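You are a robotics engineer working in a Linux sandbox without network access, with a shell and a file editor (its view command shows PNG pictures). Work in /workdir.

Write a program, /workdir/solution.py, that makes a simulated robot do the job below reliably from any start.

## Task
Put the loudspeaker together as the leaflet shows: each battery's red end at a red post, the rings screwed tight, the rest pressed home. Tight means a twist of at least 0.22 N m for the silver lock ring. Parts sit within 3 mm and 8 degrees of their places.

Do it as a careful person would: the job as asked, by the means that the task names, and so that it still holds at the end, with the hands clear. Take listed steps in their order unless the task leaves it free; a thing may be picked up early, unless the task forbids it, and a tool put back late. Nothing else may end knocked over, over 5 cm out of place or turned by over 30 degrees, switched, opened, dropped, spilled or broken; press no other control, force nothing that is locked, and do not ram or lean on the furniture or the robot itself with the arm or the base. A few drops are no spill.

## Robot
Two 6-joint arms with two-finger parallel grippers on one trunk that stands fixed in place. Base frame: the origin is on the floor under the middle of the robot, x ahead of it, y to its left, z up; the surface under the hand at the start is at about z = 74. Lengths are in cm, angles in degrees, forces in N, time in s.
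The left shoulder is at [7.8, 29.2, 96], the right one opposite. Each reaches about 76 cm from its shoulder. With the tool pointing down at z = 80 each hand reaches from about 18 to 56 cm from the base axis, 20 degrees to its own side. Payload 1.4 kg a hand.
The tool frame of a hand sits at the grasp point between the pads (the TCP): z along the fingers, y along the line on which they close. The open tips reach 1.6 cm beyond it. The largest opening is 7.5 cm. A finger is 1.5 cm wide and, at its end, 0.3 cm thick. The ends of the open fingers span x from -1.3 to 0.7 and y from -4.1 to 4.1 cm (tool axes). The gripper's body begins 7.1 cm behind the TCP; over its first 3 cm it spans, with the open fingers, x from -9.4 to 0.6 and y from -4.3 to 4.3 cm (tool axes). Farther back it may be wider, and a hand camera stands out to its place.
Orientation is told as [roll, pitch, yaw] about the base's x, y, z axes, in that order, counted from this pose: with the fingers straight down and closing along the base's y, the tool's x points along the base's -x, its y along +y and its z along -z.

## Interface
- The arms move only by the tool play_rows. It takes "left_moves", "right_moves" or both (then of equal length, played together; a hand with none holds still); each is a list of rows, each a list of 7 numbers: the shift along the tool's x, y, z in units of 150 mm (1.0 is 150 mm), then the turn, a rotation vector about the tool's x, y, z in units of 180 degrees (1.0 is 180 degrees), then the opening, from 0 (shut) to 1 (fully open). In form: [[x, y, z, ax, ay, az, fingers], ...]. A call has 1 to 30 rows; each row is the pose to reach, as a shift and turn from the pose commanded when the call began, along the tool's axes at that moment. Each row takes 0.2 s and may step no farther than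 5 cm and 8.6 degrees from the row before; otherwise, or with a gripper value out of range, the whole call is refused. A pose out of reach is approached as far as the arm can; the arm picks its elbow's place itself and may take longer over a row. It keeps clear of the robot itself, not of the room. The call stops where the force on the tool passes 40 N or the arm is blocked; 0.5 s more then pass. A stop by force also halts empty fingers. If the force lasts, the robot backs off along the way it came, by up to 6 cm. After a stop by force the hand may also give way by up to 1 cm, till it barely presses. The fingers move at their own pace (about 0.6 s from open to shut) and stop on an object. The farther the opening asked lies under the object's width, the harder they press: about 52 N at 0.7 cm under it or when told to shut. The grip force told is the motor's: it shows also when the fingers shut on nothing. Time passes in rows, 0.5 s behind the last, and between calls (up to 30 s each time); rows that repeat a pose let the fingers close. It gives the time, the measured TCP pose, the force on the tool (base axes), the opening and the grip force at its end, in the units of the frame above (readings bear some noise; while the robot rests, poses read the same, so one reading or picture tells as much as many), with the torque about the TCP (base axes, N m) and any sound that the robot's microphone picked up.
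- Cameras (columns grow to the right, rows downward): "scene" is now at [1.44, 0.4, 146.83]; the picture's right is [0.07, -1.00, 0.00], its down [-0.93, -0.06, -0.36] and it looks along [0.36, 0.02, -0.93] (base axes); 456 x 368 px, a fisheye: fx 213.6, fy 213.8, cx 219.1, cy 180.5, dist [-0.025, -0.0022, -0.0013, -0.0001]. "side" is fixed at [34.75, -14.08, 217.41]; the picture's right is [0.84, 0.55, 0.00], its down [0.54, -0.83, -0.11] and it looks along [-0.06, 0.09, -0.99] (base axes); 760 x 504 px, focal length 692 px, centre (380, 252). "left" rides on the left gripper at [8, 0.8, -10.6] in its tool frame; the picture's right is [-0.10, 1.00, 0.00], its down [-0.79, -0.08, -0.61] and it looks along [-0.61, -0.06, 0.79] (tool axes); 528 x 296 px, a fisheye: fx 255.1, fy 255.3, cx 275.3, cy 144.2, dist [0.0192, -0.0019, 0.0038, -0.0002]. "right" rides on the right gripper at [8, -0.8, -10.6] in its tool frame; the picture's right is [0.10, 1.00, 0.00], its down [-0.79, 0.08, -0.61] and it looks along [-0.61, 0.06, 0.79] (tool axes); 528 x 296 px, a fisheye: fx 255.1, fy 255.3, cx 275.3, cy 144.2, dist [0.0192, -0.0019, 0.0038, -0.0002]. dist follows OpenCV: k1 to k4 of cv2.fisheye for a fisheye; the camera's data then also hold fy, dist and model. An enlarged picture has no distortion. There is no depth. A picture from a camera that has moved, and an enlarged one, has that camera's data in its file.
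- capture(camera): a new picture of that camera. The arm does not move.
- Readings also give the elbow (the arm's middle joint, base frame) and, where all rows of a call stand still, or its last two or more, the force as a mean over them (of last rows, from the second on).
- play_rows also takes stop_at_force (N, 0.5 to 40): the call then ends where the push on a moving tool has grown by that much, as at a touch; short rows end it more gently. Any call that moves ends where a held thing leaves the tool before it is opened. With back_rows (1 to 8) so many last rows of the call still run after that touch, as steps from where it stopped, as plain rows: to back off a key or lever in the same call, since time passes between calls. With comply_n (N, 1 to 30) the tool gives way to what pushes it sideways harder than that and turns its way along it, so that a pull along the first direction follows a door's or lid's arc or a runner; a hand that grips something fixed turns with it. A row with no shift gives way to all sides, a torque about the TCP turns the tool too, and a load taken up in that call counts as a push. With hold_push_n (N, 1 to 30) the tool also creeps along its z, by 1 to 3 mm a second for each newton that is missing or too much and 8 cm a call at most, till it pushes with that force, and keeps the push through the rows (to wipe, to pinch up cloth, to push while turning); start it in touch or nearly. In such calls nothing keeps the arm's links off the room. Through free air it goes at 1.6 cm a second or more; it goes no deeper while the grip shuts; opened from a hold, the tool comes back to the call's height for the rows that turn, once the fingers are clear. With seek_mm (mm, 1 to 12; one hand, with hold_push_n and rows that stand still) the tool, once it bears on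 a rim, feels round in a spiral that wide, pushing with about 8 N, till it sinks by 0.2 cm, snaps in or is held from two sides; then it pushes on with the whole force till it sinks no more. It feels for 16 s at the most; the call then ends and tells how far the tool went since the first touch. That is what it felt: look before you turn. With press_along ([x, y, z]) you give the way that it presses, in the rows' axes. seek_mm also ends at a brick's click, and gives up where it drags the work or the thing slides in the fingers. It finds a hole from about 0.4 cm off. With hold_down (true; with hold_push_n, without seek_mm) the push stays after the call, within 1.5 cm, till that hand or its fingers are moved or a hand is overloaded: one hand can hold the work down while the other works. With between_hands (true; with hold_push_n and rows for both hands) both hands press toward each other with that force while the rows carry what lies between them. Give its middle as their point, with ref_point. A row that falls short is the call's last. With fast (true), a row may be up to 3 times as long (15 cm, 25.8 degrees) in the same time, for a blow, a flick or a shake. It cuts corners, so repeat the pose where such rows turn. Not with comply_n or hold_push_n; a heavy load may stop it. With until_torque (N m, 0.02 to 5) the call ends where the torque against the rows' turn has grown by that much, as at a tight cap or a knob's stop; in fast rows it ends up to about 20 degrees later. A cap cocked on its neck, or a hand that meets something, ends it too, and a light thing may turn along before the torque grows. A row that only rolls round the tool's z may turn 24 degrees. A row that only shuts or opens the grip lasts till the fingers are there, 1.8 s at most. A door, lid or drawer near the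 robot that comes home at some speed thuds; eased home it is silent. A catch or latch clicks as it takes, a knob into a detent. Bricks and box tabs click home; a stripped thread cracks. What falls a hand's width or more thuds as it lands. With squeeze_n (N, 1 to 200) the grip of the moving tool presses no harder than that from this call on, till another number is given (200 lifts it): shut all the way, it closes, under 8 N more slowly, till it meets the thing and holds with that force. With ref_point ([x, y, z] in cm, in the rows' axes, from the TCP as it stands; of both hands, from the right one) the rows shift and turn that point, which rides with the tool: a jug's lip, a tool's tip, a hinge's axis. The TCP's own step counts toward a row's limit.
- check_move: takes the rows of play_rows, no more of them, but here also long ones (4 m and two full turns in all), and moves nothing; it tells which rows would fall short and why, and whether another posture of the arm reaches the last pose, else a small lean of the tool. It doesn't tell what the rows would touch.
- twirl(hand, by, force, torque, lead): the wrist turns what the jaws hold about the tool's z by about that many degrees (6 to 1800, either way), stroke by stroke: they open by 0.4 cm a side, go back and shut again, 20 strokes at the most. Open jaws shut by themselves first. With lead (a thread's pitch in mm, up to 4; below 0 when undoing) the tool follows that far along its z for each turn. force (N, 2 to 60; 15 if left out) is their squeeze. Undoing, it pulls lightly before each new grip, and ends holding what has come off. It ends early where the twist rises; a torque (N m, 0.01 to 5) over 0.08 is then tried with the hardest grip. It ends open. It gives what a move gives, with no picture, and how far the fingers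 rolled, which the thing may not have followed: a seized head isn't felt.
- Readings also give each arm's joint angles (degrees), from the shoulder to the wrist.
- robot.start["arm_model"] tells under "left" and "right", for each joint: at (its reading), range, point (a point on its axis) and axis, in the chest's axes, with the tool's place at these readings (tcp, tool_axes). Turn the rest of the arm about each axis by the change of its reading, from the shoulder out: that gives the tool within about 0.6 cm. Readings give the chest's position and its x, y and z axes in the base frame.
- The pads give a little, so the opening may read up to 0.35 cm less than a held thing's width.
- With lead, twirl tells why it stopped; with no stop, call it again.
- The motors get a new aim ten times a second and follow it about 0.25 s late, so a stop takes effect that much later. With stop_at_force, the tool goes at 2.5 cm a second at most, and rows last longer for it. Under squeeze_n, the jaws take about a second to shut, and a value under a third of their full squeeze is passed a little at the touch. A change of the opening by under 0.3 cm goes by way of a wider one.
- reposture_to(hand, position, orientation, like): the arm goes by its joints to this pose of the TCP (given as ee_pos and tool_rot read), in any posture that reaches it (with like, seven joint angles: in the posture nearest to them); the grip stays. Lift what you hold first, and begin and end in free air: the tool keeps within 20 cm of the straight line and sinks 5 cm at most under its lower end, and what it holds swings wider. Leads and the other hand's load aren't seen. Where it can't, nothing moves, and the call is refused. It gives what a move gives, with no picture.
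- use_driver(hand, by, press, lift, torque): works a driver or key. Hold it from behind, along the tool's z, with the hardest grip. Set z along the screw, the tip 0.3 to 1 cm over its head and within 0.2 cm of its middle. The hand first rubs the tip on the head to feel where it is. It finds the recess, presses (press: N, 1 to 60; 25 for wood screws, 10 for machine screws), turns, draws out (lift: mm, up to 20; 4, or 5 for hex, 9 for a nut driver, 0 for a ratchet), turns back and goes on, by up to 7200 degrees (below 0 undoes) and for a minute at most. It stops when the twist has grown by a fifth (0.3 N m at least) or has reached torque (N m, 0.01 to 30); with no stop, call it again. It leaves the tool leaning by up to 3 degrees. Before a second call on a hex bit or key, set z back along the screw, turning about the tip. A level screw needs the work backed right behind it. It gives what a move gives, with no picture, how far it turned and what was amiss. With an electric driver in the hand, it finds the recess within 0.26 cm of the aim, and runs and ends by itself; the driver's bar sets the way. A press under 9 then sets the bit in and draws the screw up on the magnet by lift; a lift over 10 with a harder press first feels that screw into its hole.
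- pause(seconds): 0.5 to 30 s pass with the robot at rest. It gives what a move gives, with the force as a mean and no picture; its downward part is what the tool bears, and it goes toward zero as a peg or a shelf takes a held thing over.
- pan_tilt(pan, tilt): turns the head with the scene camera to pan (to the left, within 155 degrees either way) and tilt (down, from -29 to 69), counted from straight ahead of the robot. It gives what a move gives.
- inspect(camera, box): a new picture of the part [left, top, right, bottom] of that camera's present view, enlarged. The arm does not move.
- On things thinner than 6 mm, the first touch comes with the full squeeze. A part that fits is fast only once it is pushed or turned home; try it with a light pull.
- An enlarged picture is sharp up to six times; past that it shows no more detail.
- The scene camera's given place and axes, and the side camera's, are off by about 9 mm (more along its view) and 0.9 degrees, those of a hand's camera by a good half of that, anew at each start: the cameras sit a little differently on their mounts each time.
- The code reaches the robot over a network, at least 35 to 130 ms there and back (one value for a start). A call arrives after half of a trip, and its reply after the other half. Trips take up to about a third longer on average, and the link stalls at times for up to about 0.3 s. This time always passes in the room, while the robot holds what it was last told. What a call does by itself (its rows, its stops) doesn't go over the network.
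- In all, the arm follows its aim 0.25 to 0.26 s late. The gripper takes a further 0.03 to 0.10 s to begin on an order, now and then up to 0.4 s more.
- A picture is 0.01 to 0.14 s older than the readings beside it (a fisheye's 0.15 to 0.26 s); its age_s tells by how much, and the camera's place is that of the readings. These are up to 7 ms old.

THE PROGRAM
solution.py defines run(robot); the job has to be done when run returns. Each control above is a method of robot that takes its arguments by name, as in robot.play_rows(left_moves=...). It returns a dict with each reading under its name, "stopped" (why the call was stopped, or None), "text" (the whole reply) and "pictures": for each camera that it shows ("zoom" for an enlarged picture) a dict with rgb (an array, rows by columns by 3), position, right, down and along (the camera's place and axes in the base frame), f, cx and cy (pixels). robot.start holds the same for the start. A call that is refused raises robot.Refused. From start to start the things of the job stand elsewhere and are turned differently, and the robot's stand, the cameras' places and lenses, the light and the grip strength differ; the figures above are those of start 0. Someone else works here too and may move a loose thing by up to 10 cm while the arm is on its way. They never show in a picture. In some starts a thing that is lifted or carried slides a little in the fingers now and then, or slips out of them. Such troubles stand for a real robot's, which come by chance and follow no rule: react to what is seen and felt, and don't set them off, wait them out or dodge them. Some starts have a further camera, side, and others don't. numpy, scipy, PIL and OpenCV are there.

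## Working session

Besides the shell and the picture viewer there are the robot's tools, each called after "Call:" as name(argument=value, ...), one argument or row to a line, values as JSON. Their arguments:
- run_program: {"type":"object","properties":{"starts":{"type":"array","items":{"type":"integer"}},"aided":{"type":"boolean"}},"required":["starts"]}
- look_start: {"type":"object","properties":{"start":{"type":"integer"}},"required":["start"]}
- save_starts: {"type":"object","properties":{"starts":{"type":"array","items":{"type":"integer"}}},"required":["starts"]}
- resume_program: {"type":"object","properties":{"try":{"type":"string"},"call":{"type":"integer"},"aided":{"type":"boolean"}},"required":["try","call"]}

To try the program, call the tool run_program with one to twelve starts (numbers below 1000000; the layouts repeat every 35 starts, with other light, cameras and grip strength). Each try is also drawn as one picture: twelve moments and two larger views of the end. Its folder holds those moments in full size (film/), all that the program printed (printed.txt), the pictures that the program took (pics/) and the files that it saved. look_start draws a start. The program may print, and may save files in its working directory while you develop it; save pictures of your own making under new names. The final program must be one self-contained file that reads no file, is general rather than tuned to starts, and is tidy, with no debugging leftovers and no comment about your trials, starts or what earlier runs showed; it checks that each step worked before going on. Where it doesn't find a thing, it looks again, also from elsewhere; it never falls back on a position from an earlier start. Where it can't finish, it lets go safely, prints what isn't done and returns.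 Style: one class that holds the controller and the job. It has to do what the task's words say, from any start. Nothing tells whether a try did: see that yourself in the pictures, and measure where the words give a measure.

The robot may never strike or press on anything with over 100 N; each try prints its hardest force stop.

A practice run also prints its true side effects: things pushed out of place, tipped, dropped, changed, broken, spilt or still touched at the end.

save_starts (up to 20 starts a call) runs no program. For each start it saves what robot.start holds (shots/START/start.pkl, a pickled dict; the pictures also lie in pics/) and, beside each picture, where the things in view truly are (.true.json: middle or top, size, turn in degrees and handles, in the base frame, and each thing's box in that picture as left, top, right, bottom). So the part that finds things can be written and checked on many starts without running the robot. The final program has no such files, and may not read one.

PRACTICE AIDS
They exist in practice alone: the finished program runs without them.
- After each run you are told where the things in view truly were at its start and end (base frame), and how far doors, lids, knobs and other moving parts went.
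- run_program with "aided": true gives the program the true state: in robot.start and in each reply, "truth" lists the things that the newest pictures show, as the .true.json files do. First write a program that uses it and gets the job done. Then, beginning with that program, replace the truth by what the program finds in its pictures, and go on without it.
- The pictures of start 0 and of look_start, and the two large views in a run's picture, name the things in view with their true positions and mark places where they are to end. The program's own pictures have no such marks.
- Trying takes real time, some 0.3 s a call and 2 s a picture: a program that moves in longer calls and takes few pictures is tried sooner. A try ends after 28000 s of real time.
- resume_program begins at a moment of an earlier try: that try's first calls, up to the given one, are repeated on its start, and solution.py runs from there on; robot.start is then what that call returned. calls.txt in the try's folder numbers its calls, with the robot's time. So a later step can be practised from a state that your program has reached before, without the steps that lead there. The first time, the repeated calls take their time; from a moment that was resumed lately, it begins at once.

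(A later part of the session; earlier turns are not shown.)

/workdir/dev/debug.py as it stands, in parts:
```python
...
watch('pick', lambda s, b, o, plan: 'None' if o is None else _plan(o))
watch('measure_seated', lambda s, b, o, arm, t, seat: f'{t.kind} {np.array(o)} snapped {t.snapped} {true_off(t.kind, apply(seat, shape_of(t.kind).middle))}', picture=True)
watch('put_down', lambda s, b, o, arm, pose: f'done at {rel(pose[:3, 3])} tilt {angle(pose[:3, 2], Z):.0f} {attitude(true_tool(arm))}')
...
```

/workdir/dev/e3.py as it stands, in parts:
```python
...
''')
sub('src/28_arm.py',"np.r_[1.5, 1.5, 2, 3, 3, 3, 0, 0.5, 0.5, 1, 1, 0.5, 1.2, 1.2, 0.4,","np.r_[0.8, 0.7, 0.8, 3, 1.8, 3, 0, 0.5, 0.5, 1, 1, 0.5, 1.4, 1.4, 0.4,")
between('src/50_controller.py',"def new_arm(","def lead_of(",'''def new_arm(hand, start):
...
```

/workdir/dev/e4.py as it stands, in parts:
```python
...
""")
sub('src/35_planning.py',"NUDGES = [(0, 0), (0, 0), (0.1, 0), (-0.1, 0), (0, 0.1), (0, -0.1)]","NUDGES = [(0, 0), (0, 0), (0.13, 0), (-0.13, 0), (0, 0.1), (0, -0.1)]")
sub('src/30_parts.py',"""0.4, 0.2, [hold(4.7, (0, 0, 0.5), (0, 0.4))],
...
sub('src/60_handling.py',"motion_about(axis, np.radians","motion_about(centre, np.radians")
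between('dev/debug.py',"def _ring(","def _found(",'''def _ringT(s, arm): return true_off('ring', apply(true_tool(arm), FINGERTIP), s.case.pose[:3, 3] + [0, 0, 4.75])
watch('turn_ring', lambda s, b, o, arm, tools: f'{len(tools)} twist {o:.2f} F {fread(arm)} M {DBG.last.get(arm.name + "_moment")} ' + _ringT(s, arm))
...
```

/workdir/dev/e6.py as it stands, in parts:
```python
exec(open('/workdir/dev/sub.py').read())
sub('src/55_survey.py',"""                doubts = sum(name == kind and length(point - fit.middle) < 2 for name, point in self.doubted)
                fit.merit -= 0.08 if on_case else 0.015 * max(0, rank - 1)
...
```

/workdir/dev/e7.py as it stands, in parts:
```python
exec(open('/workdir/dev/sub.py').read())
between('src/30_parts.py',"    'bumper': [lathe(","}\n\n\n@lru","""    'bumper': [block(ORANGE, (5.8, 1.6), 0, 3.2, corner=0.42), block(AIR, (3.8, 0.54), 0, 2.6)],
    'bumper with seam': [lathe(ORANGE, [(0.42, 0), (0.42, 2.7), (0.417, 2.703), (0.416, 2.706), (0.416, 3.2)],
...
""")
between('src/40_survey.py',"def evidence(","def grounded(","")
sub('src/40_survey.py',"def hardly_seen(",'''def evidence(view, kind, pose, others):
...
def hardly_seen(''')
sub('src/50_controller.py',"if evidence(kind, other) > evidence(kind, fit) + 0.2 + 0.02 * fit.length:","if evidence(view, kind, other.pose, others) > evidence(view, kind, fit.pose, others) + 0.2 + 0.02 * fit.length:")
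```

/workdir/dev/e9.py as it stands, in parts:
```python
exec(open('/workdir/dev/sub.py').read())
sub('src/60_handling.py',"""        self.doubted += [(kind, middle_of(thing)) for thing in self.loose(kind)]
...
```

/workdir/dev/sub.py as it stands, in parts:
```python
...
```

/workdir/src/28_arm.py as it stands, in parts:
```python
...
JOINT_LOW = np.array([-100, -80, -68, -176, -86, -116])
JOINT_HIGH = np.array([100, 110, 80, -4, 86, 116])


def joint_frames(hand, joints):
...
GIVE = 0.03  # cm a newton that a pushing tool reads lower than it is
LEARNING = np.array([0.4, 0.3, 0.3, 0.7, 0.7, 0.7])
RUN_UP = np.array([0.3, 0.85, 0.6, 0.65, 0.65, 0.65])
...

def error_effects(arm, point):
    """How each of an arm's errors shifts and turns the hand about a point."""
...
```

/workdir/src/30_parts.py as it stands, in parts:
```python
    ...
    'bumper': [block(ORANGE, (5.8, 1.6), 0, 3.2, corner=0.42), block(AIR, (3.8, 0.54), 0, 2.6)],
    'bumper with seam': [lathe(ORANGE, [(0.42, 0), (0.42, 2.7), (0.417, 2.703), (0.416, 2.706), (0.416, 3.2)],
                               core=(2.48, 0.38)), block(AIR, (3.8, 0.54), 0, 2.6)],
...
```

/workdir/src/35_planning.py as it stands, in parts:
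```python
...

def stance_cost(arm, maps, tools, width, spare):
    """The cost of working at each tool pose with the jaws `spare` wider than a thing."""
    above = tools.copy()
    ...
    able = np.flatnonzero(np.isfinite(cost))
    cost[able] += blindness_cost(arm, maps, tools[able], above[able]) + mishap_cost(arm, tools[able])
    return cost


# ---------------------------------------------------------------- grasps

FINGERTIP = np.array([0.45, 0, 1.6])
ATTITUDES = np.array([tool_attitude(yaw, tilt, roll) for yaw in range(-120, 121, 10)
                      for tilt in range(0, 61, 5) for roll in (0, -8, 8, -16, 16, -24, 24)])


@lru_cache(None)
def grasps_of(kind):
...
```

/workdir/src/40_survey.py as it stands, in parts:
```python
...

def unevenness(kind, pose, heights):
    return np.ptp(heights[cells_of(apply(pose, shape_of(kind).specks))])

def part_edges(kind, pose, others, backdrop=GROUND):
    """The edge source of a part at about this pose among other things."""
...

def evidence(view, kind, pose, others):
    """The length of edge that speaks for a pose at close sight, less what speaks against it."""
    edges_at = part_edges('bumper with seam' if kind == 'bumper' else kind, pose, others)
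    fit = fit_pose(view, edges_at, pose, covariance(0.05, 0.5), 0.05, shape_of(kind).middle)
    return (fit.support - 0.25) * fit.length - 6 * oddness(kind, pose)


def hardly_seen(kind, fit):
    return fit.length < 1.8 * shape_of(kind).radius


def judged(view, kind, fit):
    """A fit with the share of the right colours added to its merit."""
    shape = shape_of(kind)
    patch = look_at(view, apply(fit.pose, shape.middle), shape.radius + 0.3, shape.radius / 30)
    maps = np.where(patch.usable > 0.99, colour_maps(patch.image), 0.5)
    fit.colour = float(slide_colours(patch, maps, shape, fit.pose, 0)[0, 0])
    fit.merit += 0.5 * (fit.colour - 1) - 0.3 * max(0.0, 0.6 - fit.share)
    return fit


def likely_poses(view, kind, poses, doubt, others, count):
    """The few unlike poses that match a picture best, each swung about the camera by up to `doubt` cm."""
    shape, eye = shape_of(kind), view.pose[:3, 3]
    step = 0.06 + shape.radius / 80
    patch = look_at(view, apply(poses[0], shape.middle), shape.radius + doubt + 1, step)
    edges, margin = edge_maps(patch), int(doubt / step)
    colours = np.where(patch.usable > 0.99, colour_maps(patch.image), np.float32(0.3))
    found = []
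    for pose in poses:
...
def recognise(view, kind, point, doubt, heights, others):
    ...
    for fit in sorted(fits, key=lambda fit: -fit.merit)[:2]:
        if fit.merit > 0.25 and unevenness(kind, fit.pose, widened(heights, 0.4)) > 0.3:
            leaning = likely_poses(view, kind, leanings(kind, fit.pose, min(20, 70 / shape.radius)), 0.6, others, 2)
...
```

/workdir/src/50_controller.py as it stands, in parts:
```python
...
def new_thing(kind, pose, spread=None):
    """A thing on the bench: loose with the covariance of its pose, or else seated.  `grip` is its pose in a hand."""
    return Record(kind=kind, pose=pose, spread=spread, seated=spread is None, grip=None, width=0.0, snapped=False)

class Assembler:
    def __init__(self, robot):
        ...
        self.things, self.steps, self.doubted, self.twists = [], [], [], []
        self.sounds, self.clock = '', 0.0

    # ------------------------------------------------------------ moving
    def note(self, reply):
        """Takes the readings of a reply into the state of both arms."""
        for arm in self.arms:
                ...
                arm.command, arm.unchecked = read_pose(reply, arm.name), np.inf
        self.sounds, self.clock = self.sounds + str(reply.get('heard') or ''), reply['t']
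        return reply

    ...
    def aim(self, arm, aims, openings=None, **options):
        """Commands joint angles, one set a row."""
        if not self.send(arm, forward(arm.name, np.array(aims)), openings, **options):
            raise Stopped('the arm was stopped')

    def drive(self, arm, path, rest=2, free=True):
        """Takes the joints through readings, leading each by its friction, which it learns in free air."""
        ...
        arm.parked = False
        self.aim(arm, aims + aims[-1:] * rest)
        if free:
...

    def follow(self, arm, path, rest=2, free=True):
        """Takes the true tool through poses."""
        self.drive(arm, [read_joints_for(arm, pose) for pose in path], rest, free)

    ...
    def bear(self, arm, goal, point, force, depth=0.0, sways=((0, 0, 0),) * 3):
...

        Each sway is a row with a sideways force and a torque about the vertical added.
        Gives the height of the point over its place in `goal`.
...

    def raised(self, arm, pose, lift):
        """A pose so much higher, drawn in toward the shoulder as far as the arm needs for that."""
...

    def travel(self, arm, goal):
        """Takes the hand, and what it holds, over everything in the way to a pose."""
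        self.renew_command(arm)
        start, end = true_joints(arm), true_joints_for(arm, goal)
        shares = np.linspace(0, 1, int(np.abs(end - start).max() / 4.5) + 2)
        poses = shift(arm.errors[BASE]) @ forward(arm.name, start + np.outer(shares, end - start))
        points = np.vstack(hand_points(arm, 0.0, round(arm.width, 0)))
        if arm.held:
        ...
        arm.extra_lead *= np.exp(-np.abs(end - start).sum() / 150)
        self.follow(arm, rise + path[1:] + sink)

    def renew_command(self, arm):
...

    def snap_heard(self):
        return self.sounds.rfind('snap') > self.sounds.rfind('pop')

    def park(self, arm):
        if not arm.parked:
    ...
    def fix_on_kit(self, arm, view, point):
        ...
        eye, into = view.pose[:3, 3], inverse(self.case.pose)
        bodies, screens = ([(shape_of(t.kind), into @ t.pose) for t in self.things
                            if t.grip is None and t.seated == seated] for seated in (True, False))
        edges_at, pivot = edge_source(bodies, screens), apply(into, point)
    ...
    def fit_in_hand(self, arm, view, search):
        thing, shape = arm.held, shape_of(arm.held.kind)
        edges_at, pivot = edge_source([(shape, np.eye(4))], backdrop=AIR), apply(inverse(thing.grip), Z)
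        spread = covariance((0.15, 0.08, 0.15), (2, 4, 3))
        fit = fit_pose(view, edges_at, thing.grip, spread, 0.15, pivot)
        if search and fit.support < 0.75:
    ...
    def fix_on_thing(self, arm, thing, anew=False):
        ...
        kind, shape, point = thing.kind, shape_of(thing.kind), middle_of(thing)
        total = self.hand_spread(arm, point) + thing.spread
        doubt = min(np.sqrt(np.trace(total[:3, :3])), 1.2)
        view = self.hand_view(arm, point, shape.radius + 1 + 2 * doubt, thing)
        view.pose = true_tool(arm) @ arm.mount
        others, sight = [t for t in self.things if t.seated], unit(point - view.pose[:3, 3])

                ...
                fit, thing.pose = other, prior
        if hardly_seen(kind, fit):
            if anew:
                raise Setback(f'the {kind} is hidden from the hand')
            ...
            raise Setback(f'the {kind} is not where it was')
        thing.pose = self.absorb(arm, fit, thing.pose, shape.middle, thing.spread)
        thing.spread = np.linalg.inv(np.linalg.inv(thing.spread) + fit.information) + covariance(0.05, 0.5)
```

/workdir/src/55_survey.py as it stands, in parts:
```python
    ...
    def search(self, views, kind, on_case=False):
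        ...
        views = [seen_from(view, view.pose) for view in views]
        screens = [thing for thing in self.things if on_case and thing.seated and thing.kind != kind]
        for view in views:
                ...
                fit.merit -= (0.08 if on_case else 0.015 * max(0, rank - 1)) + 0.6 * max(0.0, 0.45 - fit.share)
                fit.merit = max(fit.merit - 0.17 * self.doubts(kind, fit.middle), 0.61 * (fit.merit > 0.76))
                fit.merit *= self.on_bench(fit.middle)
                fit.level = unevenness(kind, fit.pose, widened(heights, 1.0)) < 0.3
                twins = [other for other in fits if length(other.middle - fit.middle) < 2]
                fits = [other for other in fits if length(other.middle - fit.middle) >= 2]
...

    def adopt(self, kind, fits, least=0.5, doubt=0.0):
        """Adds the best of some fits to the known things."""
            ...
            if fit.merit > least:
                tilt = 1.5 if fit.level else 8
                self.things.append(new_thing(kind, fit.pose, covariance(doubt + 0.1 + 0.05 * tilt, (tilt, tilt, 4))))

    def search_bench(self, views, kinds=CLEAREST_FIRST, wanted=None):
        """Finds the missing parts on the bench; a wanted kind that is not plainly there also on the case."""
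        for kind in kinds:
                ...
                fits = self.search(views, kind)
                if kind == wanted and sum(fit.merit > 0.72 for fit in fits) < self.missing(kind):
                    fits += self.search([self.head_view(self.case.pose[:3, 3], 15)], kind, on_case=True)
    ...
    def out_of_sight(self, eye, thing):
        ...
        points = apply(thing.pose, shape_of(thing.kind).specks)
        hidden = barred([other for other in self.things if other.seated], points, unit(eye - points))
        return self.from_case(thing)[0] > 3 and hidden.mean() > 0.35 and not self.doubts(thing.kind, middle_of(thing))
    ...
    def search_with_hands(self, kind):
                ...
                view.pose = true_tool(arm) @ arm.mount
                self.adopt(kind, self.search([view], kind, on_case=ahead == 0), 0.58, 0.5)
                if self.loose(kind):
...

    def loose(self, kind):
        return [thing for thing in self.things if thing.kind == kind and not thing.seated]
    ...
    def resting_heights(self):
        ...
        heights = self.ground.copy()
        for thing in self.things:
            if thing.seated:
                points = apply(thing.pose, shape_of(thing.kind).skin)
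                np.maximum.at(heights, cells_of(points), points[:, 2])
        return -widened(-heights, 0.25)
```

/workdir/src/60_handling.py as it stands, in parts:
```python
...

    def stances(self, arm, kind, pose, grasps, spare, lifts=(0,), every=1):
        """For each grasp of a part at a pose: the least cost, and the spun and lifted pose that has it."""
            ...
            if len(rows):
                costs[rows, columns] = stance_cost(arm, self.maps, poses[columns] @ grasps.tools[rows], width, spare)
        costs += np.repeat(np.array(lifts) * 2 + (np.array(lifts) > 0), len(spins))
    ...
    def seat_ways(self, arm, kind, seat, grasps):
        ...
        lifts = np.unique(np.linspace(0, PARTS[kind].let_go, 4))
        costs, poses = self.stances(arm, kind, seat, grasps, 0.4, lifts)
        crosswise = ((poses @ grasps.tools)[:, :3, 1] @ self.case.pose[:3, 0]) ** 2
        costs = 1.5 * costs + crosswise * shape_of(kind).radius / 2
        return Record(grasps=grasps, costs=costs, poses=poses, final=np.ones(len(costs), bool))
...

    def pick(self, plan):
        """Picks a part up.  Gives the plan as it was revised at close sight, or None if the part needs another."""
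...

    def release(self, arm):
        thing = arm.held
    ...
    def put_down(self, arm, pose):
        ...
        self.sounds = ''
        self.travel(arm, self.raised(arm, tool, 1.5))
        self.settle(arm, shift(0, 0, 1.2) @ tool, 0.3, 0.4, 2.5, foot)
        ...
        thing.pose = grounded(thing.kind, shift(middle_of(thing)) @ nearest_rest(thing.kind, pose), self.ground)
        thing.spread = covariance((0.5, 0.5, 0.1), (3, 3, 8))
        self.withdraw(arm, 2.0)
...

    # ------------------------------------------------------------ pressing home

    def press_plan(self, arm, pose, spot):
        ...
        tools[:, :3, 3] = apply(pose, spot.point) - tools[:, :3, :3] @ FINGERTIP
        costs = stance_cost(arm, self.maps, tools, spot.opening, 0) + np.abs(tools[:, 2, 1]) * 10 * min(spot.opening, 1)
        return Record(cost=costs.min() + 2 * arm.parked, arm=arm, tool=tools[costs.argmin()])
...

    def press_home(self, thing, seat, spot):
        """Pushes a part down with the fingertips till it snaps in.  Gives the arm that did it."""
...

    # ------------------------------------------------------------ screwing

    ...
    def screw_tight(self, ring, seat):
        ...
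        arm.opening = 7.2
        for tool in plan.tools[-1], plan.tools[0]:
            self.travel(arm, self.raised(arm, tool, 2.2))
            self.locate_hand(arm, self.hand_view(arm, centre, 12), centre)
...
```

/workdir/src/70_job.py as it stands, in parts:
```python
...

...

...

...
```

```bash
cd /workdir; cat > /tmp/e1.py <<'E'
exec(open('dev/sub.py').read())
# ---- arm limits, wind-up
sub('src/28_arm.py','''JOINT_HIGH = np.array([100, 110, 80, -4, 86, 116])
''','''JOINT_HIGH = np.array([100, 110, 80, -4, 86, 116])
JOINT_STOPS = np.array([(-140, -87, -87, -177.6, -87.6, -117.6), (140, 117, 84.5, -2.4, 87.6, 117.6)])
''')
sub('src/28_arm.py','''def error_effects(''','''def wind_up(effects, force, torque=0.0):
    """By how much the soft joints must be led to give a force, and a torque about the vertical."""
    return np.degrees(np.r_[np.array(force) / 100, 0, 0, torque] @ effects) / STIFFNESS


def error_effects(''')
# ---- parts
between('src/30_parts.py',"    'bumper with seam'","}\n\n\n@lru","")
# ---- planning
sub('src/35_planning.py','''def stance_cost(arm, maps, tools, width, spare):
    """The cost of working at each tool pose with the jaws `spare` wider than a thing."""''','''def stance_cost(arm, maps, tools, width, spare, fine=False):
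    """The cost of working at each tool pose with the jaws `spare` wider than a thing.

    Fine work also shuns a straight elbow, with which small moves go astray.
    """''')
sub('src/35_planning.py','''mishap_cost(arm, tools[able])
    return cost
''','''mishap_cost(arm, tools[able])
    if fine:
        elbows = solve_joints(arm.name, shift(-arm.errors[BASE]) @ tools[able])[:, 2]
        cost[able] += ((-42 - elbows) / 9).clip(0) ** 2
    return cost


def end_on_cost(arm, kind, grasps):
    """What counts against grasps in which the camera looks along a small part's axis and so cannot see it tilt."""
    sights = unit(shape_of(kind).middle - (grasps.tools @ arm.mount)[:, :3, 3])
    return 4 * (1 - np.degrees(np.arccos(np.abs(sights[:, 2]))) / 32).clip(0) * (shape_of(kind).radius < 3.7)
''')
# ---- survey helpers
between('src/40_survey.py','def unevenness(','def part_edges(','''def on_even_ground(kind, pose, heights):
    specks = apply(pose, shape_of(kind).specks)
    return np.ptp(heights[cells_of(specks[:, None] + 0.7 * np.array([X, -X, Y, -Y]))]) < 0.3


def may_lean(kind, pose, heights):
    """A part may lean where the ground is uneven, unless it is small and stands on an end."""
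    return not on_even_ground(kind, pose, heights) and (shape_of(kind).radius > 2.1 or abs(pose[2, 2]) < 0.8)


def lying_spread(kind, pose, heights, doubt):
    """The covariance of a resting part's pose: even ground fixes its height and its tilt."""
    tilt = 8 if may_lean(kind, pose, heights) else 1.5
    return covariance((doubt, doubt, 0.04) if on_even_ground(kind, pose, heights) else max(doubt, 0.5), (tilt, tilt, 5))


''')
between('src/40_survey.py','def evidence(','def hardly_seen(','''def evidence(view, kind, pose, others):
    """The length of edge that speaks for a pose at close sight, less what speaks against it."""
    fit = fit_pose(view, part_edges(kind, pose, others), pose, covariance(0.05, 0.5), 0.05, shape_of(kind).middle)
    return (fit.support - 0.25) * fit.length - 6 * oddness(kind, pose)


def bumper_reversed(view, pose):
    """Tells whether a bumper's slot, and the seam near its closed end, show it to lie the other way round."""
    eye = apply(inverse(pose), view.pose[:3, 3])
    end = 3.2 * (eye[2] > 1.6)

    def colours(points, first, last):
        pixels = project(view, apply(pose, np.linspace(points + first * X, points + last * X, 40, axis=1)))
        seen = sample(view.usable, pixels, 0)[..., None] > 0.99
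        return np.where(seen, sample(contrast_image(view, 0.75), pixels), np.nan).mean(1)

    def seam(height):
        grey = colours(np.outer(height + np.arange(-0.27, 0.28, 0.02), Z) + 0.8 * np.sign(eye[1]) * Y, -2.2, 2.2).mean(1)
        return (np.minimum(grey[:-10], grey[10:]) - grey[5:-5]).max().clip(0, 0.12)

    across = np.outer(np.arange(-0.4, 0.41, 0.04), Y) + end * Z
    middle, rims = colours(across, -1.5, 1.5), [colours(across, 2.1 * side, 2.5 * side) for side in (1, -1)]
    slot = np.linalg.norm(middle - np.array(rims), axis=2).min(0).max()
    by_slot = np.clip((slot - 0.35) / 0.1, -2, 4) * (1 if end else -1) * (abs(unit(eye - end * Z)[2]) > 0.25)
    by_seam = (seam(0.5) - seam(2.7)) / 0.04 * (abs(unit(eye)[1]) > 0.2)
    return np.nansum([by_slot, by_seam]) > 1


''')
sub('src/40_survey.py','''    """A fit with the share of the right colours added to its merit."""''','''    """A fit whose merit also counts the share of the right colours and how much of the part is in sight."""''')
sub('src/40_survey.py','''0.3 * max(0.0, 0.6 - fit.share)
''','''0.3 * max(0.0, 0.6 - fit.share)
    fit.merit -= 0.3 * max(0.0, 1 - fit.length / min(5 * shape.radius, 15))
''')
sub('src/40_survey.py','unevenness(kind, fit.pose, widened(heights, 0.4)) > 0.3','may_lean(kind, fit.pose, heights)')
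# ---- controller
f='src/50_controller.py'
sub(f,', grip=None, width=0.0, snapped=False)',', grip=None, width=0.0)')
sub(f,'''        self.sounds, self.clock = '', 0.0
''','''        self.handled, self.fastened, self.clock = set(), False, 0.0
''')
sub(f,'''        """Takes the readings of a reply into the state of both arms."""''','''        """Takes in the readings of a reply.  A snap tells that the part at hand is fast, a pop that it is loose again."""''')
sub(f,'''        self.sounds, self.clock = self.sounds + str(reply.get('heard') or ''), reply['t']
''','''        heard, self.clock = str(reply.get('heard') or ''), reply['t']
        if 'snap' in heard or 'pop' in heard:
            self.fastened = heard.rfind('snap') > heard.rfind('pop')
''')
sub(f,'forward(arm.name, np.array(aims)), openings','forward(arm.name, np.clip(aims, *JOINT_STOPS)), openings')
sub(f,'''    def drive(self, arm, path, rest=2, free=True):''','''    def drive(self, arm, path, rest=2, free=True, openings=None):''')
sub(f,'self.aim(arm, aims + aims[-1:] * rest)','self.aim(arm, aims + aims[-1:] * rest, openings and openings + openings[-1:] * rest)')
sub(f,'''    def follow(self, arm, path, rest=2, free=True):''','''    def follow(self, arm, path, rest=2, free=True, openings=None):''')
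sub(f,'for pose in path], rest, free)','for pose in path], rest, free, openings)')
between(f,'        Each sway is a row','    def raised(','''        Each sway is a row with a sideways force and a torque about the vertical added.  A hard push is
        partly unwound at its end, lest the arm count as blocked.
        Gives the height of the point over its place in `goal`.
        """
        height = (apply(true_tool(arm), point) - apply(goal, point))[2]
        pose = shift(0, 0, height - depth) @ goal
        step, effects = read_joints_for(arm, pose) - arm.joints, joint_effects(arm, apply(pose, point))
        back, forth = (lead_of(arm, arm.joints, np.full(6, way)) for way in (-1, 1))
        pushes = np.array([step + wind_up(effects, (x, y, -force), torque) for x, y, torque in sways])
        pushes += (forth - back) / 2 * np.tanh(2 * pushes / friction(arm.joints))
        share = min(1.0, MOST_WOUND / (np.degrees(length(effects[3:] @ pushes[-1])) + 1e-6))
        if share < 1:
            pushes = np.vstack([pushes, np.outer((1, 1, share, share), pushes[-1])])
        aims = idle_aim(arm) + pushes
        self.aim(arm, [(solve_joints(arm.name, arm.command) + aims[0]) / 2, *aims[1:]])
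        return (apply(true_tool(arm), point) - apply(goal, point))[2] + GIVE * force * share

    def ease(self, arm, force=0.0):
        """Takes the push off the tool where it stands, all but `force`."""
        aim = idle_aim(arm) + wind_up(joint_effects(arm, true_tool(arm)[:3, 3]), -force * Z)
        command = forward(arm.name, aim.clip(*JOINT_STOPS))
        self.send(arm, [between(arm.command, command, share) for share in (0.35, 0.7, 1, 1)])

''')
sub('src/28_arm.py','LEARNING =','MOST_WOUND = 11.0  # degrees by which a pushing tool may trail its command for long\nLEARNING =')
sub(f,'''    def travel(self, arm, goal):
        """Takes the hand, and what it holds, over everything in the way to a pose."""
        self.renew_command(arm)
''','''    def travel(self, arm, goal, opening=None):
        """Takes the hand, and what it holds, over everything in the way to a pose.

        The jaws go to a new opening only once the hand has risen clear.
        """
        self.renew_command(arm)
''')
sub(f,'hand_points(arm, 0.0, round(arm.width, 0))','hand_points(arm, 0.0, round(max(arm.width, opening or 0), 0))')
sub(f,'''        self.follow(arm, rise + path[1:] + sink)
''','''        onward = path[1:] + sink
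        openings = [arm.opening] * len(rise) + [arm.opening if opening is None else opening] * len(onward)
        self.follow(arm, rise + onward, openings=openings)
''')
between(f,'    def snap_heard(','    def park(','')
sub(f,'''        edges_at, pivot = edge_source([(shape, np.eye(4))], backdrop=AIR), apply(inverse(thing.grip), Z)
        spread = covariance((0.15, 0.08, 0.15), (2, 4, 3))
''','''        edges_at = part_edges(thing.kind, true_tool(arm) @ thing.grip, self.seated(), AIR)
        pivot, spread = apply(inverse(thing.grip), Z), covariance((0.15, 0.08, 0.15), (2, 4, 3))
''')
between(f,"        others, sight = [t for t in self.things if t.seated], unit(","        if hardly_seen(kind, fit):\n            if anew:",'''        others, sight, heights = self.seated(), unit(point - view.pose[:3, 3]), self.resting_heights()

        def refined(starts, prior, spread):
            total = self.hand_spread(arm, point) + spread
            fit = best_fit(view, part_edges(kind, starts[0], others), starts, total, 0.2, shape.middle, prior, 0.75)
            fit.merit, fit.prior, fit.spread = fit.merit - oddness(kind, fit.pose), prior, spread
            return judged(view, kind, fit)

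        def rival(fit, poses, count, margin, spread=None):
            """The fit, or a clearly better one from other attitudes."""
            for pose in likely_poses(view, kind, poses, 1 + 2 * doubt, others, count):
                prior = grounded(kind, shift(point - apply(pose, shape.middle)) @ pose, heights)
                other = refined([pose], prior, lying_spread(kind, prior, heights, 0.6) if spread is None else spread)
                fit = other if other.merit > fit.merit + margin else fit
            return fit

        starts = [thing.pose]
        if anew or doubt > 0.3:
            poses = [shift(sight * doubt * step) @ thing.pose for step in (0, -0.6, 0.6, -1.3, 1.3)]
            starts += likely_poses(view, kind, poses, 1 + 2 * doubt, others, 1)
        fit = refined(starts, thing.pose, thing.spread)
        if fit.merit < (0.85 if anew else 0.45):
            centre = apply(fit.pose, shape.middle) if fit.merit > 0.4 else point
            fit = rival(fit, [shift(centre) @ pose for pose in resting_poses(kind)], 3, 0.03 if anew else 0.1)
            uneven = may_lean(kind, fit.prior, heights)
            if fit.merit < (0.85 if uneven else 0.45):
                poses = leanings(kind, fit.pose, min(18, 60 / shape.radius))
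                fit = rival(fit, poses, 2, 0.03 if uneven else 0.12, covariance(0.6, 12))
        if len(PARTS[kind].rests) > 2 and (anew or kind == 'bumper'):
            other = refined([turned_over(kind, fit.pose)], turned_over(kind, fit.prior), fit.spread + covariance(0.1, 3))
            if kind == 'bumper':
                fit = other if bumper_reversed(view, fit.pose) else fit
            elif evidence(view, kind, other.pose, others) > evidence(view, kind, fit.pose, others) + 0.2 + 0.02 * fit.length:
                fit = other
''')
sub(f,'''        total = self.hand_spread(arm, point) + thing.spread
        doubt = min(np.sqrt(np.trace(total[:3, :3])), 1.2)
''','''        doubt = min(np.sqrt(np.trace((self.hand_spread(arm, point) + thing.spread)[:3, :3])), 1.2)
''')
sub(f,'''        thing.pose = self.absorb(arm, fit, thing.pose, shape.middle, thing.spread)
        thing.spread = np.linalg.inv(np.linalg.inv(thing.spread) + fit.information) + covariance(0.05, 0.5)''','''        thing.pose = self.absorb(arm, fit, fit.prior, shape.middle, fit.spread)
        thing.spread = np.linalg.inv(np.linalg.inv(fit.spread) + fit.information) + covariance((0.05, 0.05, 0.03), 0.5)''')
# ---- survey
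f='src/55_survey.py'
sub(f,'''                fit.merit = max(fit.merit - 0.17 * self.doubts(kind, fit.middle), 0.61 * (fit.merit > 0.76))
''','''                doubts = self.doubts(kind, fit.middle)
                fit.merit = max(fit.merit - 0.17 * doubts, 0.61 * (fit.merit > 0.76 and doubts < 3))
''')
sub(f,'''                fit.level = unevenness(kind, fit.pose, widened(heights, 1.0)) < 0.3
''','')
sub(f,'least=0.5, doubt=0.0):','least=0.5, doubt=0.22):')
sub(f,'''                tilt = 1.5 if fit.level else 8
                self.things.append(new_thing(kind, fit.pose, covariance(doubt + 0.1 + 0.05 * tilt, (tilt, tilt, 4))))
''','''                self.things.append(new_thing(kind, fit.pose, lying_spread(kind, fit.pose, self.resting_heights(), doubt)))
''')
sub(f,'0.58, 0.5)','0.58, 0.7)')
sub(f,'''"""Finds the missing parts on the bench; a wanted kind that is not plainly there also on the case."""''','''"""Finds the missing parts on the bench; a wanted kind that may have been dropped also on the case."""''')
sub(f,"if kind == wanted and sum(fit.merit > 0.72 for fit in fits) < self.missing(kind):","if kind in self.handled & {wanted} and sum(fit.merit > 0.72 for fit in fits) < self.missing(kind):")
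sub(f,"on_case=ahead == 0), 0.58","ahead == 0 and kind in self.handled), 0.58")
sub(f,"barred([other for other in self.things if other.seated], points","barred(self.seated(), points")
sub(f,'''    def loose(self, kind):''','''    def seated(self):
        return [thing for thing in self.things if thing.seated]

    def loose(self, kind):''')
sub(f,'''        for thing in self.things:
            if thing.seated:
                points = apply(thing.pose, shape_of(thing.kind).skin)
                np.maximum.at(heights, cells_of(points), points[:, 2])
''','''        for thing in self.seated():
            points = apply(thing.pose, shape_of(thing.kind).skin)
            np.maximum.at(heights, cells_of(points), points[:, 2])
''')
E
python3 /tmp/e1.py && ./mk.sh && grep -n "snapped\|sounds\|snap_heard\|arm.opening =" src/*.py
```

```text
src/50_controller.py:95:                last, arm.opening = steps.pop(0)
src/60_handling.py:166:        arm.opening = min(plan.width + 2.0, 7.5)
src/60_handling.py:175:        arm.opening = min(plan.width + 1.2, 7.5)
src/60_handling.py:187:        arm.held, thing.width, thing.snapped = thing, arm.width + 0.15 if rough else plan.width, False
src/60_handling.py:207:        self.sounds = ''
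src/60_handling.py:243:                if self.snap_heard() or force > limit or height < floor + 0.08:
src/60_handling.py:246:                if before - height < 0.1 and not self.snap_heard():
src/60_handling.py:282:        self.sounds = ''
src/60_handling.py:299:            thing.snapped = self.snap_heard()
src/60_handling.py:300:            if thing.snapped:
src/60_handling.py:322:        if fit.support < 0.45 and not thing.snapped:
src/60_handling.py:348:        plan.arm.opening = spot.opening
src/60_handling.py:354:        self.sounds = ''
src/60_handling.py:362:        thing.snapped |= self.snap_heard()
src/60_handling.py:427:        arm.opening = 7.2
src/60_handling.py:436:                    ring.snapped = True
src/70_job.py:70:        if not thing.snapped and (aside > 0.6 or tilt > 20 or high > max(spec.entry, 0.5)):
src/70_job.py:72:        if kind == 'ring' and not thing.snapped:
src/70_job.py:75:            if not thing.snapped and (count < len(spec.presses) or high > 0.12):
src/70_job.py:77:        if not thing.snapped and (aside > 0.28 or tilt > 6 or high > 0.25):
```

```bash
cd /workdir; cat > /tmp/e2.py <<'E'
exec(open('dev/sub.py').read())
f='src/50_controller.py'
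between(f,"        if len(PARTS[kind].rests) > 2 and (anew or kind == 'bumper'):","        if hardly_seen(kind, fit):\n            if anew:",'''        if kind == 'bumper':
            fit = turned(fit) if bumper_reversed(view, fit.pose) else fit
        elif anew and len(PARTS[kind].rests) > 2:
            other = turned(fit)
            if evidence(view, kind, other.pose, others) > evidence(view, kind, fit.pose, others) + 0.2 + 0.02 * fit.length:
                fit = other
''')
sub(f,'''        starts = [thing.pose]
        if anew or doubt > 0.3:''','''        def turned(fit):
            return refined([turned_over(kind, fit.pose)], turned_over(kind, fit.prior), fit.spread + covariance(0.1, 3))

        starts = [thing.pose]
        if anew or doubt > 0.3:''')
f='src/60_handling.py'
sub(f,'def stances(self, arm, kind, pose, grasps, spare, lifts=(0,), every=1):','def stances(self, arm, kind, pose, grasps, spare, lifts=(0,), every=1, fine=False):')
sub(f,'poses[columns] @ grasps.tools[rows], width, spare)','poses[columns] @ grasps.tools[rows], width, spare, fine)')
sub(f,'grasps, 0.4, lifts)','grasps, 0.4, lifts, fine=True)')
sub(f,'costs = 1.5 * costs + crosswise * shape_of(kind).radius / 2','costs = 1.5 * costs + crosswise * shape_of(kind).radius / 2 + end_on_cost(arm, kind, grasps)')
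between(f,"    def pick(self, plan):","    def release(",'''    def pinch(self, arm, width, rough):
        """Shuts the jaws on a part, gently first so that it can settle between them.  Tells whether they hold it."""
        for squeeze, openings in (8, (width + 0.4, width + 0.4, width, 0.0, 0.0)), (200, (0.0, 0.0)):
            self.set_jaws(arm, *openings, squeeze_n=squeeze)
            if not max(width - 0.6 - 2.5 * rough, 0.15) < arm.width < width + 0.3 + 0.3 * rough:
                self.set_jaws(arm, min(width + 1.2, 7.5))
                return False
        return True

    def pick(self, plan):
        """Picks a part up.  Gives the plan as it was revised at close sight, or None if the part needs another."""
        arm, thing = plan.arm, plan.thing
        self.remap()
        self.engage(arm)
        self.travel(arm, self.raised(arm, thing.pose @ plan.spin @ plan.grasp, 5.0), min(plan.width + 2.0, 7.5))
        self.fix_on_thing(arm, thing, anew=True)
        self.remap(without=thing)
        expected, plan = plan.cost, self.grasp_plan(arm, thing, plan.way)
        if plan.cost > expected + DETOUR:
            return None
        self.remap()
        planned = thing.pose @ plan.spin @ plan.grasp
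        self.travel(arm, self.raised(arm, shift(2.4 * way_out(planned)) @ planned, 0), min(plan.width + 1.2, 7.5))
        self.fix_on_thing(arm, thing)
        tool, rough = thing.pose @ plan.spin @ plan.grasp, plan.way.grasps.rough
        if apart(tool, planned)[1] > 15:
            return None
        self.settle(arm, self.raised(arm, shift(2.0 * way_out(tool)) @ tool, 0), 0.28, 0.6, 4.0, tries=2)
        self.settle(arm, tool, 0.12, 0.09, 2.0)
        grip = inverse(true_tool(arm)) @ thing.pose @ plan.spin
        self.handled.add(thing.kind)
        if not self.pinch(arm, plan.width, rough):
            raise Setback(f'the grip on the {thing.kind} missed')
        arm.held, thing.width, self.fastened = thing, arm.width + 0.15 if rough else plan.width, False
        thing.grip = squared(thing.kind, grip) if rough else shift(0, -(grip @ plan.grasp)[1, 3], 0) @ grip
        self.remap()
        self.withdraw(arm, 2.5)
        self.fix_in_hand(arm)
        return plan

''')
sub(f,"        self.sounds = ''\n        self.travel(arm, self.raised(arm, tool, 1.5))","        self.travel(arm, self.raised(arm, tool, 1.5))")
sub(f,"covariance((0.5, 0.5, 0.1), (3, 3, 8))","covariance((0.5, 0.5, 0.05), (2, 2, 8))")
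sub(f,"if self.snap_heard() or force","if self.fastened or force")
sub(f,"and not self.snap_heard():","and not self.fastened:")
between(f,"        self.sounds = ''\n        self.travel(arm, self.raised(arm, tool_at(spec.entry), 1.4))","    # ------------------------------------------------------------ pressing home",'''        def lined_up():
            """Settles where the shoulder alone will lower the part to its hole, and checks that by sight."""
            degrees = min(2.0, 9 / shape.radius), min(2.0, 9 / shape.radius), spec.twist
            for _ in range(3):
                goal = swung_up(arm, tool_at(spec.mouth), 0.8 + spec.entry - spec.mouth)
                self.settle(arm, goal, 0.04, 0.4, degrees, apply(thing.grip, foot))
                before = offset()
                self.observe(arm, seat)
                if length((offset() - before) * [1, 1, 0.3]) < 0.07:
                    break
            goal = swung_up(arm, tool_at(spec.mouth), offset()[2] - aside[2] - spec.mouth)
            return length(motion_between(apply(thing.grip, foot), goal, true_tool(arm))[:2]) < 0.3

        self.travel(arm, self.raised(arm, tool_at(spec.entry), 1.4))
        self.observe(arm, seat)
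        for ahead, across in NUDGES:
            sight = unit(target - (true_tool(arm) @ arm.mount)[:3, 3])
            aside += ahead * unit(sight * [1, 1, 0]) + across * unit(np.cross(Z, sight))
            if not (lined_up() or lined_up()):
                raise Setback(f'the {thing.kind} cannot be lined up')
            self.lower(arm, offset()[2] - aside[2] - spec.mouth + min(0.45, spec.mouth - lift))
            height = self.sink(arm, tool_at(0), apply(thing.grip, foot), spec.push, lift or -np.inf,
                               max(spec.mouth - 0.25, 0.5), spec.snug)
            self.ease(arm, 1.5 * self.fastened)
            if self.fastened:
                return
            self.observe(arm, seat)
            if min(offset()[2], height + 0.15) < max(spec.snug, lift + 0.15) and length(offset()[:2]) < 0.45:
                return
            # The height at which the part stalled is known, so it tells the pictures' error along their sight.
            error = min(offset()[2] - spec.entry, offset()[2] - spec.mouth, key=abs)
            aside = sight * sight[2] / (sight[2] ** 2 + 0.45) * error * (abs(error) < 0.3)
            self.follow(arm, self.line(arm, shift(0, 0, spec.entry + 1.2 - offset()[2]) @ true_tool(arm), 3.0))
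            self.renew_command(arm)
        raise Setback(f'the {thing.kind} does not go in')

    def measure_seated(self, arm, thing, seat):
        """Looks at a part that should be in its seat.  Gives how far it is aside, too high and tilted."""
        kind, shape, point = thing.kind, shape_of(thing.kind), middle_of(thing)
        view = self.hand_view(arm, point, 12.0)
        self.locate_hand(arm, view, point)
        view = self.hand_view(arm, point, shape.radius + 1.0) if shape.radius < 5 else view
        view.pose = true_tool(arm) @ arm.mount
        edges_at = part_edges(kind, seat, self.seated())
        starts = [thing.pose] + [shift(0, 0, height) @ seat for height in (0, 0.35, 0.7)]
        fit = best_fit(view, edges_at, starts, covariance((0.1, 0.1, 0.3), 3), 0.15, shape.middle, seat, 0.7)
        if fit.support < 0.6:
            starts = [fit.pose, *leanings(kind, shift(0, 0, 0.4) @ seat, min(12, 40 / shape.radius))]
            fit = best_fit(view, edges_at, starts, covariance((0.2, 0.2, 0.4), 8), 0.15, shape.middle, seat, 0.7)
        if fit.support > 0.45:
            thing.pose = fit.pose
        elif not self.fastened and fit.length > 3 * shape.radius:
            self.forget(thing)
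            raise Setback(f'the {kind} is not in its place')
        return deviation(kind, thing.pose, seat)

''')
sub(f,"costs = stance_cost(arm, self.maps, tools, spot.opening, 0) + np.abs(tools[:, 2, 1]) * 10 * min(spot.opening, 1)","costs = stance_cost(arm, self.maps, tools, spot.opening, 0, fine=True)\n        costs += np.abs(tools[:, 2, 1]) * 10 * min(spot.opening, 1)")
sub(f,'''        plan.arm.opening = spot.opening
        self.travel(plan.arm, self.raised(plan.arm, plan.tool, plan.proud + 1.5))''','''        self.travel(plan.arm, self.raised(plan.arm, plan.tool, plan.proud + 1.5), spot.opening)''')
between(f,"    def press_home(","    # ------------------------------------------------------------ screwing",'''    def press_home(self, thing, seat, spot, hard):
        """Pushes a part down with the fingertips till it snaps in; if `hard`, with wiggles.  Gives the arm that did it."""
        plan, point = self.hover(thing, seat, spot), apply(seat, spot.point)
        arm = plan.arm
        self.locate_hand(arm, self.hand_view(arm, point, 12), point)
        self.settle(arm, swung_up(arm, shift(0, 0, plan.proud) @ plan.tool, 0.7), 0.08, 0.35, 3, FINGERTIP)
        self.lower(arm, 1.1)
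        self.sink(arm, plan.tool, FINGERTIP, 20 if hard else 14, -0.7, snug=-np.inf if hard else np.inf)
        self.ease(arm)
        self.withdraw(arm, 2.5)
        return arm

''')
sub(f,'''        arm.opening = 7.2
        for tool in plan.tools[-1], plan.tools[0]:
            self.travel(arm, self.raised(arm, tool, 2.2))''','''        for tool in plan.tools[-1], plan.tools[0]:
            self.travel(arm, self.raised(arm, tool, 2.2), 7.2)''')
sub(f,"ring.snapped = True","self.fastened = True")
f='src/70_job.py'
sub(f,"seat = self.insert(plan.arm, seat, plan.place)","self.insert(plan.arm, seat, plan.place)")
between(f,"    def secure(","    def let_go(",'''    def secure(self, thing, seat, arm, insist):
        """Presses or screws home a part that lies in its seat, and checks that it sits right.

        With `insist`, a part that is pressed home must also be heard to snap in.
        """
        kind, spec = thing.kind, PARTS[thing.kind]
        if kind != 'battery':
            seat = min(seat @ spec.spins, key=lambda spun: apart(spun, thing.pose)[1])
        if not arm:
            points = apply(seat, shape_of(kind).points)
            above = np.r_[points[:, :2].mean(0), points[:, 2].max() + 1.5]
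            arm = self.hover(thing, seat, press(apply(inverse(seat), above), 4.0)).arm
        aside, high, tilt = self.measure_seated(arm, thing, seat)
        if not self.fastened and (aside > 0.6 or tilt > 20 or high > max(spec.entry, 0.5)):
            raise Setback(f'the {kind} is not in its place')
        if kind == 'ring' and not self.fastened:
            aside, high, tilt = self.measure_seated(self.screw_tight(thing, seat), thing, seat)
        for hard in False, True:
            for spot in spec.presses:
                if not self.fastened:
                    aside, high, tilt = self.measure_seated(self.press_home(thing, seat, spot, hard), thing, seat)
        if not self.fastened and (aside > 0.28 or tilt > 6 or high > 0.25):
            raise Setback(f'the {kind} does not sit right')
        if not self.fastened and spec.presses:
            if insist:
                raise Setback(f'the {kind} has not snapped in')
            print(f'The {kind} sits in its place, but it was not heard to snap in.')
        thing.pose, thing.seated = seat, True
        self.remap()

''')
sub(f,"tries_in_seat, self.doubted, self.twists = 0, [], []","tries_in_seat, self.doubted, self.twists, self.fastened = 0, [], [], False")
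sub(f,"if not thing or (tries_in_seat % 2 == 0 and kind != 'ring'):","if not thing or (tries_in_seat % 2 == 0 and kind != 'ring' and not self.fastened):")
sub(f,"return self.secure(thing, seat, arm)","return self.secure(thing, seat, arm, insist=tries_in_seat < 4)")
sub('src/50_controller.py','''        bodies, screens = ([(shape_of(t.kind), into @ t.pose) for t in self.things
''','''        bodies, screens = ([(shape_of(t.kind), into @ t.pose) for t in self.things
''')
sub('dev/debug.py',"snapped {t.snapped}","snapped {s.fastened}")
E
python3 /tmp/e2.py && ./mk.sh && grep -n "snapped\|sounds\|snap_heard\|arm.opening =" src/*.py; python3 -m pyflakes solution.py 2>&1 | head; cat dev/t8.py; cat dev/s1.sh dev/s1.py
```

```text
src/50_controller.py:95:                last, arm.opening = steps.pop(0)
src/70_job.py:85:                raise Setback(f'the {kind} has not snapped in')
python3.13: No module named pyflakes
exec(open('dev/inhand.py').read())
def job_at(run,i):
    job=Assembler.__new__(Assembler); vars(job).update(state(run,i)); [setattr(a,'mishaps',[]) for a in job.arms]; job.twists=[]; job.remap(); return job
def show(job,th):
    job.remap(without=th)
    for arm in job.arms:
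        g=grasps_of(th.kind); c,p=job.stances(arm,th.kind,th.pose,g,1.2); k=(c+g.costs).argmin()
        r=rough_grasps(arm,th); rc=job.stances(arm,th.kind,th.pose,r,1.2)[0] if len(r.tools) else np.array([np.inf])
        print(' ',arm.name,f'{c[k]:.1f}',attitude(p[k]@g.tools[k]),'rough',len(r.tools),f'{rc.min():.1f}','base',arm.errors[BASE],'e3',arm.errors[2].round(1))
if __name__=='__main__' and len(sys.argv)>3:
    job=job_at(sys.argv[1],int(sys.argv[2]))
    for th in job.loose(sys.argv[3]): print(middle_of(th),job.case.pose[:3,3],job.ground[cells_of(middle_of(th))]); show(job,th)
export OMP_NUM_THREADS=1 OPENBLAS_NUM_THREADS=1; (python3 dev/s1.py 19 7 5 10 4 > /tmp/a.txt 2>&1 & python3 dev/s1.py 13 11 15 18 6 > /tmp/b.txt 2>&1; wait); cat /tmp/a.txt /tmp/b.txt | grep -v 'false: \[\]'
exec(open('dev/off.py').read())
class Fake:
    def __init__(s,seed): s.lens,s.shots,s.truth=pickle.load(open(f'runs/015_start{seed}/survey.pkl','rb')); s.start=pickle.load(open(f'shots/{seed}/start.pkl','rb'))
    def pan_tilt(s,**k): return s.start
    def capture(s,**k): return {'pictures':{'scene':s.lens}}
    def inspect(s,camera,box):
        L=s.lens; ends=[]
        for u in (box[:2],box[2:],(box[0],box[3]),(box[2],box[1])):
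            d=(np.array(u)-[L['cx'],L['cy']])/L['f']; ends.append(unit(d)*np.tan(length(d)))
        ends=np.array(ends); lo,hi=ends.min(0),ends.max(0); f=456/(hi-lo).max(); c=228-f*(lo+hi)/2
        p=dict(L,f=f,cx=c[0],cy=c[1],rgb=np.zeros((456,456,3))); v=view_of(p); P=v.pose[:3,3]+50*sight_lines(v,np.stack(np.meshgrid(*[np.arange(456)]*2),-1)); best=np.zeros((456,456)); im=np.full((456,456,3),150.)
        for w in map(view_of,s.shots):
            m=inset(w,P); im[m>best]=sample(w.image,project(w,P))[m>best]; best=np.maximum(best,m)
        p['rgb']=im; return {'pictures':{'zoom':p}}
_rec=recognise; LOG=[]
def recognise(view,kind,point,*a):
    f=_rec(view,kind,point,*a); LOG.append((kind,f)); return f
CROPS={}
for seed in map(int,sys.argv[1:]):
    R=Fake(seed); job=Assembler(R); t0=time.time(); job.find_case(); t1=time.time(); V=job.bench_views(); LOG.clear()
    b=[t['centre'] for t in R.truth if 'board' in t['name']][0]; K=shift(b[0]+17.8,b[1],MAT); W=K@inverse(job.case.pose)
    L=leaflet_foot(V,job.case.pose); job.ground=ground_map(job.case.pose,L); job.search_bench(V)
    print('==',seed,'case',untwist(inverse(K)@job.case.pose)[[0,1,5]],'leaflet',(inverse(job.case.pose)@L)[:2,3].round(1),round(heading(L[:3,0])),job.head.gains,'t',round(t1-t0),round(time.time()-t1),'found',len(job.things)-1)
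    good=[]
    for t in R.truth:
        kind=t['name'].split()[-1]; c=[(length(apply(W,middle_of(u))-t['centre']),u) for u in job.things if u.kind==kind]
        d,u=min(c,key=lambda x:x[0]) if c else (99,None)
        c=apply(inverse(W),t['centre']); v=max(V,key=lambda v:inset(v,c)); p=look_at(v,c,max(shape_of(kind).radius,2)*1.1,max(shape_of(kind).radius,2)/70)
        CROPS.setdefault(kind,[]).append(np.vstack([cv2.resize(draw(p,x,1,1),(150,150)) for x in ([],[(edge_source([(shape_of(kind),np.eye(4))]),u.pose)] if u else [])]))
        if d>2: print('  MISSING',t['name'],np.array(t['centre'])-K[:3,3],t['tilt'],[(round(float(f.merit),2),*apply(inverse(job.case.pose)@f.pose,shape_of(k).middle).round().astype(int).tolist()) for k,f in LOG if k==kind]); continue
        f=[f for k,f in LOG if f.pose is u.pose][0]; good.append(f); tilt=angle(u.pose[:3,2],Z)
        bad=d>.3 or (kind!='battery' and abs(tilt-t['tilt'])>5) or (kind in('baffle','board') and abs(wrap(heading(u.pose[:3,0])-t['yaw']-90))>4) or (kind=='battery' and abs(wrap(heading(u.pose[:3,2])-t['yaw']))>5)
        if bad or f.merit<.68: print('  ',kind,'BAD'*bool(bad),f'd {d:.2f} tilt {tilt:.0f}/{t["tilt"]} merit {f.merit:.2f} sup {f.support:.2f} col {f.colour:.2f}')
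    print('   false:',[(k,round(float(f.merit),2),*apply(inverse(job.case.pose)@f.pose,shape_of(k).middle).round().astype(int).tolist()) for k,f in LOG if f.merit>.58 and all(length(apply(f.pose,shape_of(k).middle)-middle_of(u))>1 for u in job.things if u.kind==k and any(g.pose is u.pose for g in good))])
pickle.dump(CROPS,open(f'/tmp/crops{sys.argv[1]}.pkl','wb'))
```

```bash
cd /workdir; cat > /tmp/e3.py <<'E'
exec(open('dev/sub.py').read())
f='src/70_job.py'
sub(f,'''        for _ in range(6):
            behind =''','''        for attempt in range(7):
            behind =''')
sub(f,'''                self.clear_hands()
                self.survey(plan.thing.kind)''','''                self.clear_hands()
                self.doubted = self.doubted if attempt > 1 else []
                self.survey(plan.thing.kind)''')
sub('src/55_survey.py',"[thing for thing in self.things if on_case and thing.seated and thing.kind != kind]","[thing for thing in self.seated() if on_case and thing.kind != kind]")
E
python3 /tmp/e3.py
python3 - <<'E'
import base64
s=base64.b64encode(open('/workdir/runs/019_start2/state9.pkl','rb').read()).decode()
open('/workdir/dev/cfg_g.py','w').write(f"CFG.update(limit=1500, state={s!r})\n"+'''
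def main(job):
    job.handled, job.fastened = set(PARTS), False
    kind, seat = job.steps[8]
    thing = [t for t in job.things if t.kind == 'grille' and t.seated][0]
    thing.seated, thing.spread = False, covariance(.1, 2); job.remap()
    def attempt(name, f):
        if job.fastened: return
        say('--- try', name)
        try: f()
        except Setback as e: say('setback', e)
        say('--- result', name, job.fastened, [t for t in DBG.truth if 'grille' in t['name'] or 'ring' in t['name']])
    attempt('hard', lambda: job.measure_seated(job.press_home(thing, seat, PARTS[kind].presses[0], True), thing, seat))
    for p in (1.7, 0), (-1.7, 0):
        attempt(f'edge {p}', lambda: job.measure_seated(job.press_home(thing, seat, press((*p, 1.0)), False), thing, seat))
    def again():
        t, arm = job.bring(kind, seat); job.secure(t, seat, arm, True)
    attempt('regrip', again)
    job.clear_hands()
CFG['main'] = main
''')
E
./mk.sh dev/debug.py dev/cfg_g.py; ls -la solution.py; (nohup dev/s1.sh > /tmp/s1.txt 2>&1 &)
```

```text
-rw-r--r-- 1 agent agent 1528320 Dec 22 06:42 solution.py
```

Call:
resume_program(
  try="019_start2",
  call=556,
  aided=true,
)

```text
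start 2: the program ran to its end; ended at 1174 s after 0 calls; force stops 0; side effects: none; picture: runs/020_start2/film.png
truly, at the start (base frame, cm): blue circuit board middle [39.4, 5.2, 77.9], turned -90.0 degrees; woofer middle [49.8, 30.7, 76.4], turned 135.0 degrees; woofer middle [31.9, -22.4, 75.7], turned -74.0 degrees; purple battery middle [39.0, 17.8, 76.0], turned 170.0 degrees; purple battery middle [35.9, -0.3, 76.0], turned 176.0 degrees; teal baffle middle [47.7, 5.2, 76.1], turned -90.0 degrees; silver lock ring middle [60.4, 31.3, 76.0], turned -163.0 degrees; round grille middle [35.2, 37.1, 75.1], turned 39.0 degrees; copper tweeter middle [40.0, 29.6, 76.0], turned 105.0 degrees; orange bumper middle [57.6, 21.7, 76.7], turned -123.0 degrees; silver lock ring middle [51.0, -28.8, 74.9], turned -174.0 degrees; round grille middle [41.9, -27.3, 74.5], turned 73.0 degrees; copper tweeter middle [34.2, -10.5, 74.9], turned -164.0 degrees; orange bumper middle [53.5, -10.8, 76.7], turned 50.0 degrees; white bass tube middle [49.2, 36.8, 75.1], turned -12.0 degrees; yellow knob middle [36.1, -5.5, 75.8], turned -20.0 degrees
truly, at the end (base frame, cm): blue circuit board middle [56.4, 4.8, 78.3], turned -90.0 degrees; woofer middle [58.8, 12.7, 79.5], turned 111.0 degrees; woofer middle [57.6, -1.5, 79.3], turned -52.0 degrees; purple battery middle [57.2, 11.8, 76.6], turned -91.0 degrees; purple battery middle [57.2, -1.4, 76.4], turned -91.0 degrees; teal baffle middle [58.3, 5.6, 79.0], turned -95.0 degrees; silver lock ring middle [58.7, 12.7, 80.4], turned 112.0 degrees; round grille middle [57.3, 12.2, 81.6], turned -66.0 degrees; copper tweeter middle [40.0, 29.6, 76.0], turned 105.0 degrees; orange bumper middle [57.6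, 21.7, 76.7], turned -123.0 degrees; silver lock ring middle [57.5, -1.5, 80.4], turned 154.0 degrees; round grille middle [41.9, -27.3, 74.5], turned 73.0 degrees; copper tweeter middle [34.2, -10.5, 74.9], turned -164.0 degrees; orange bumper middle [53.5, -10.8, 76.7], turned 50.0 degrees; white bass tube middle [49.2, 36.8, 75.1], turned -12.0 degrees; yellow knob middle [36.1, -5.5, 75.8], turned -20.0 degrees
```

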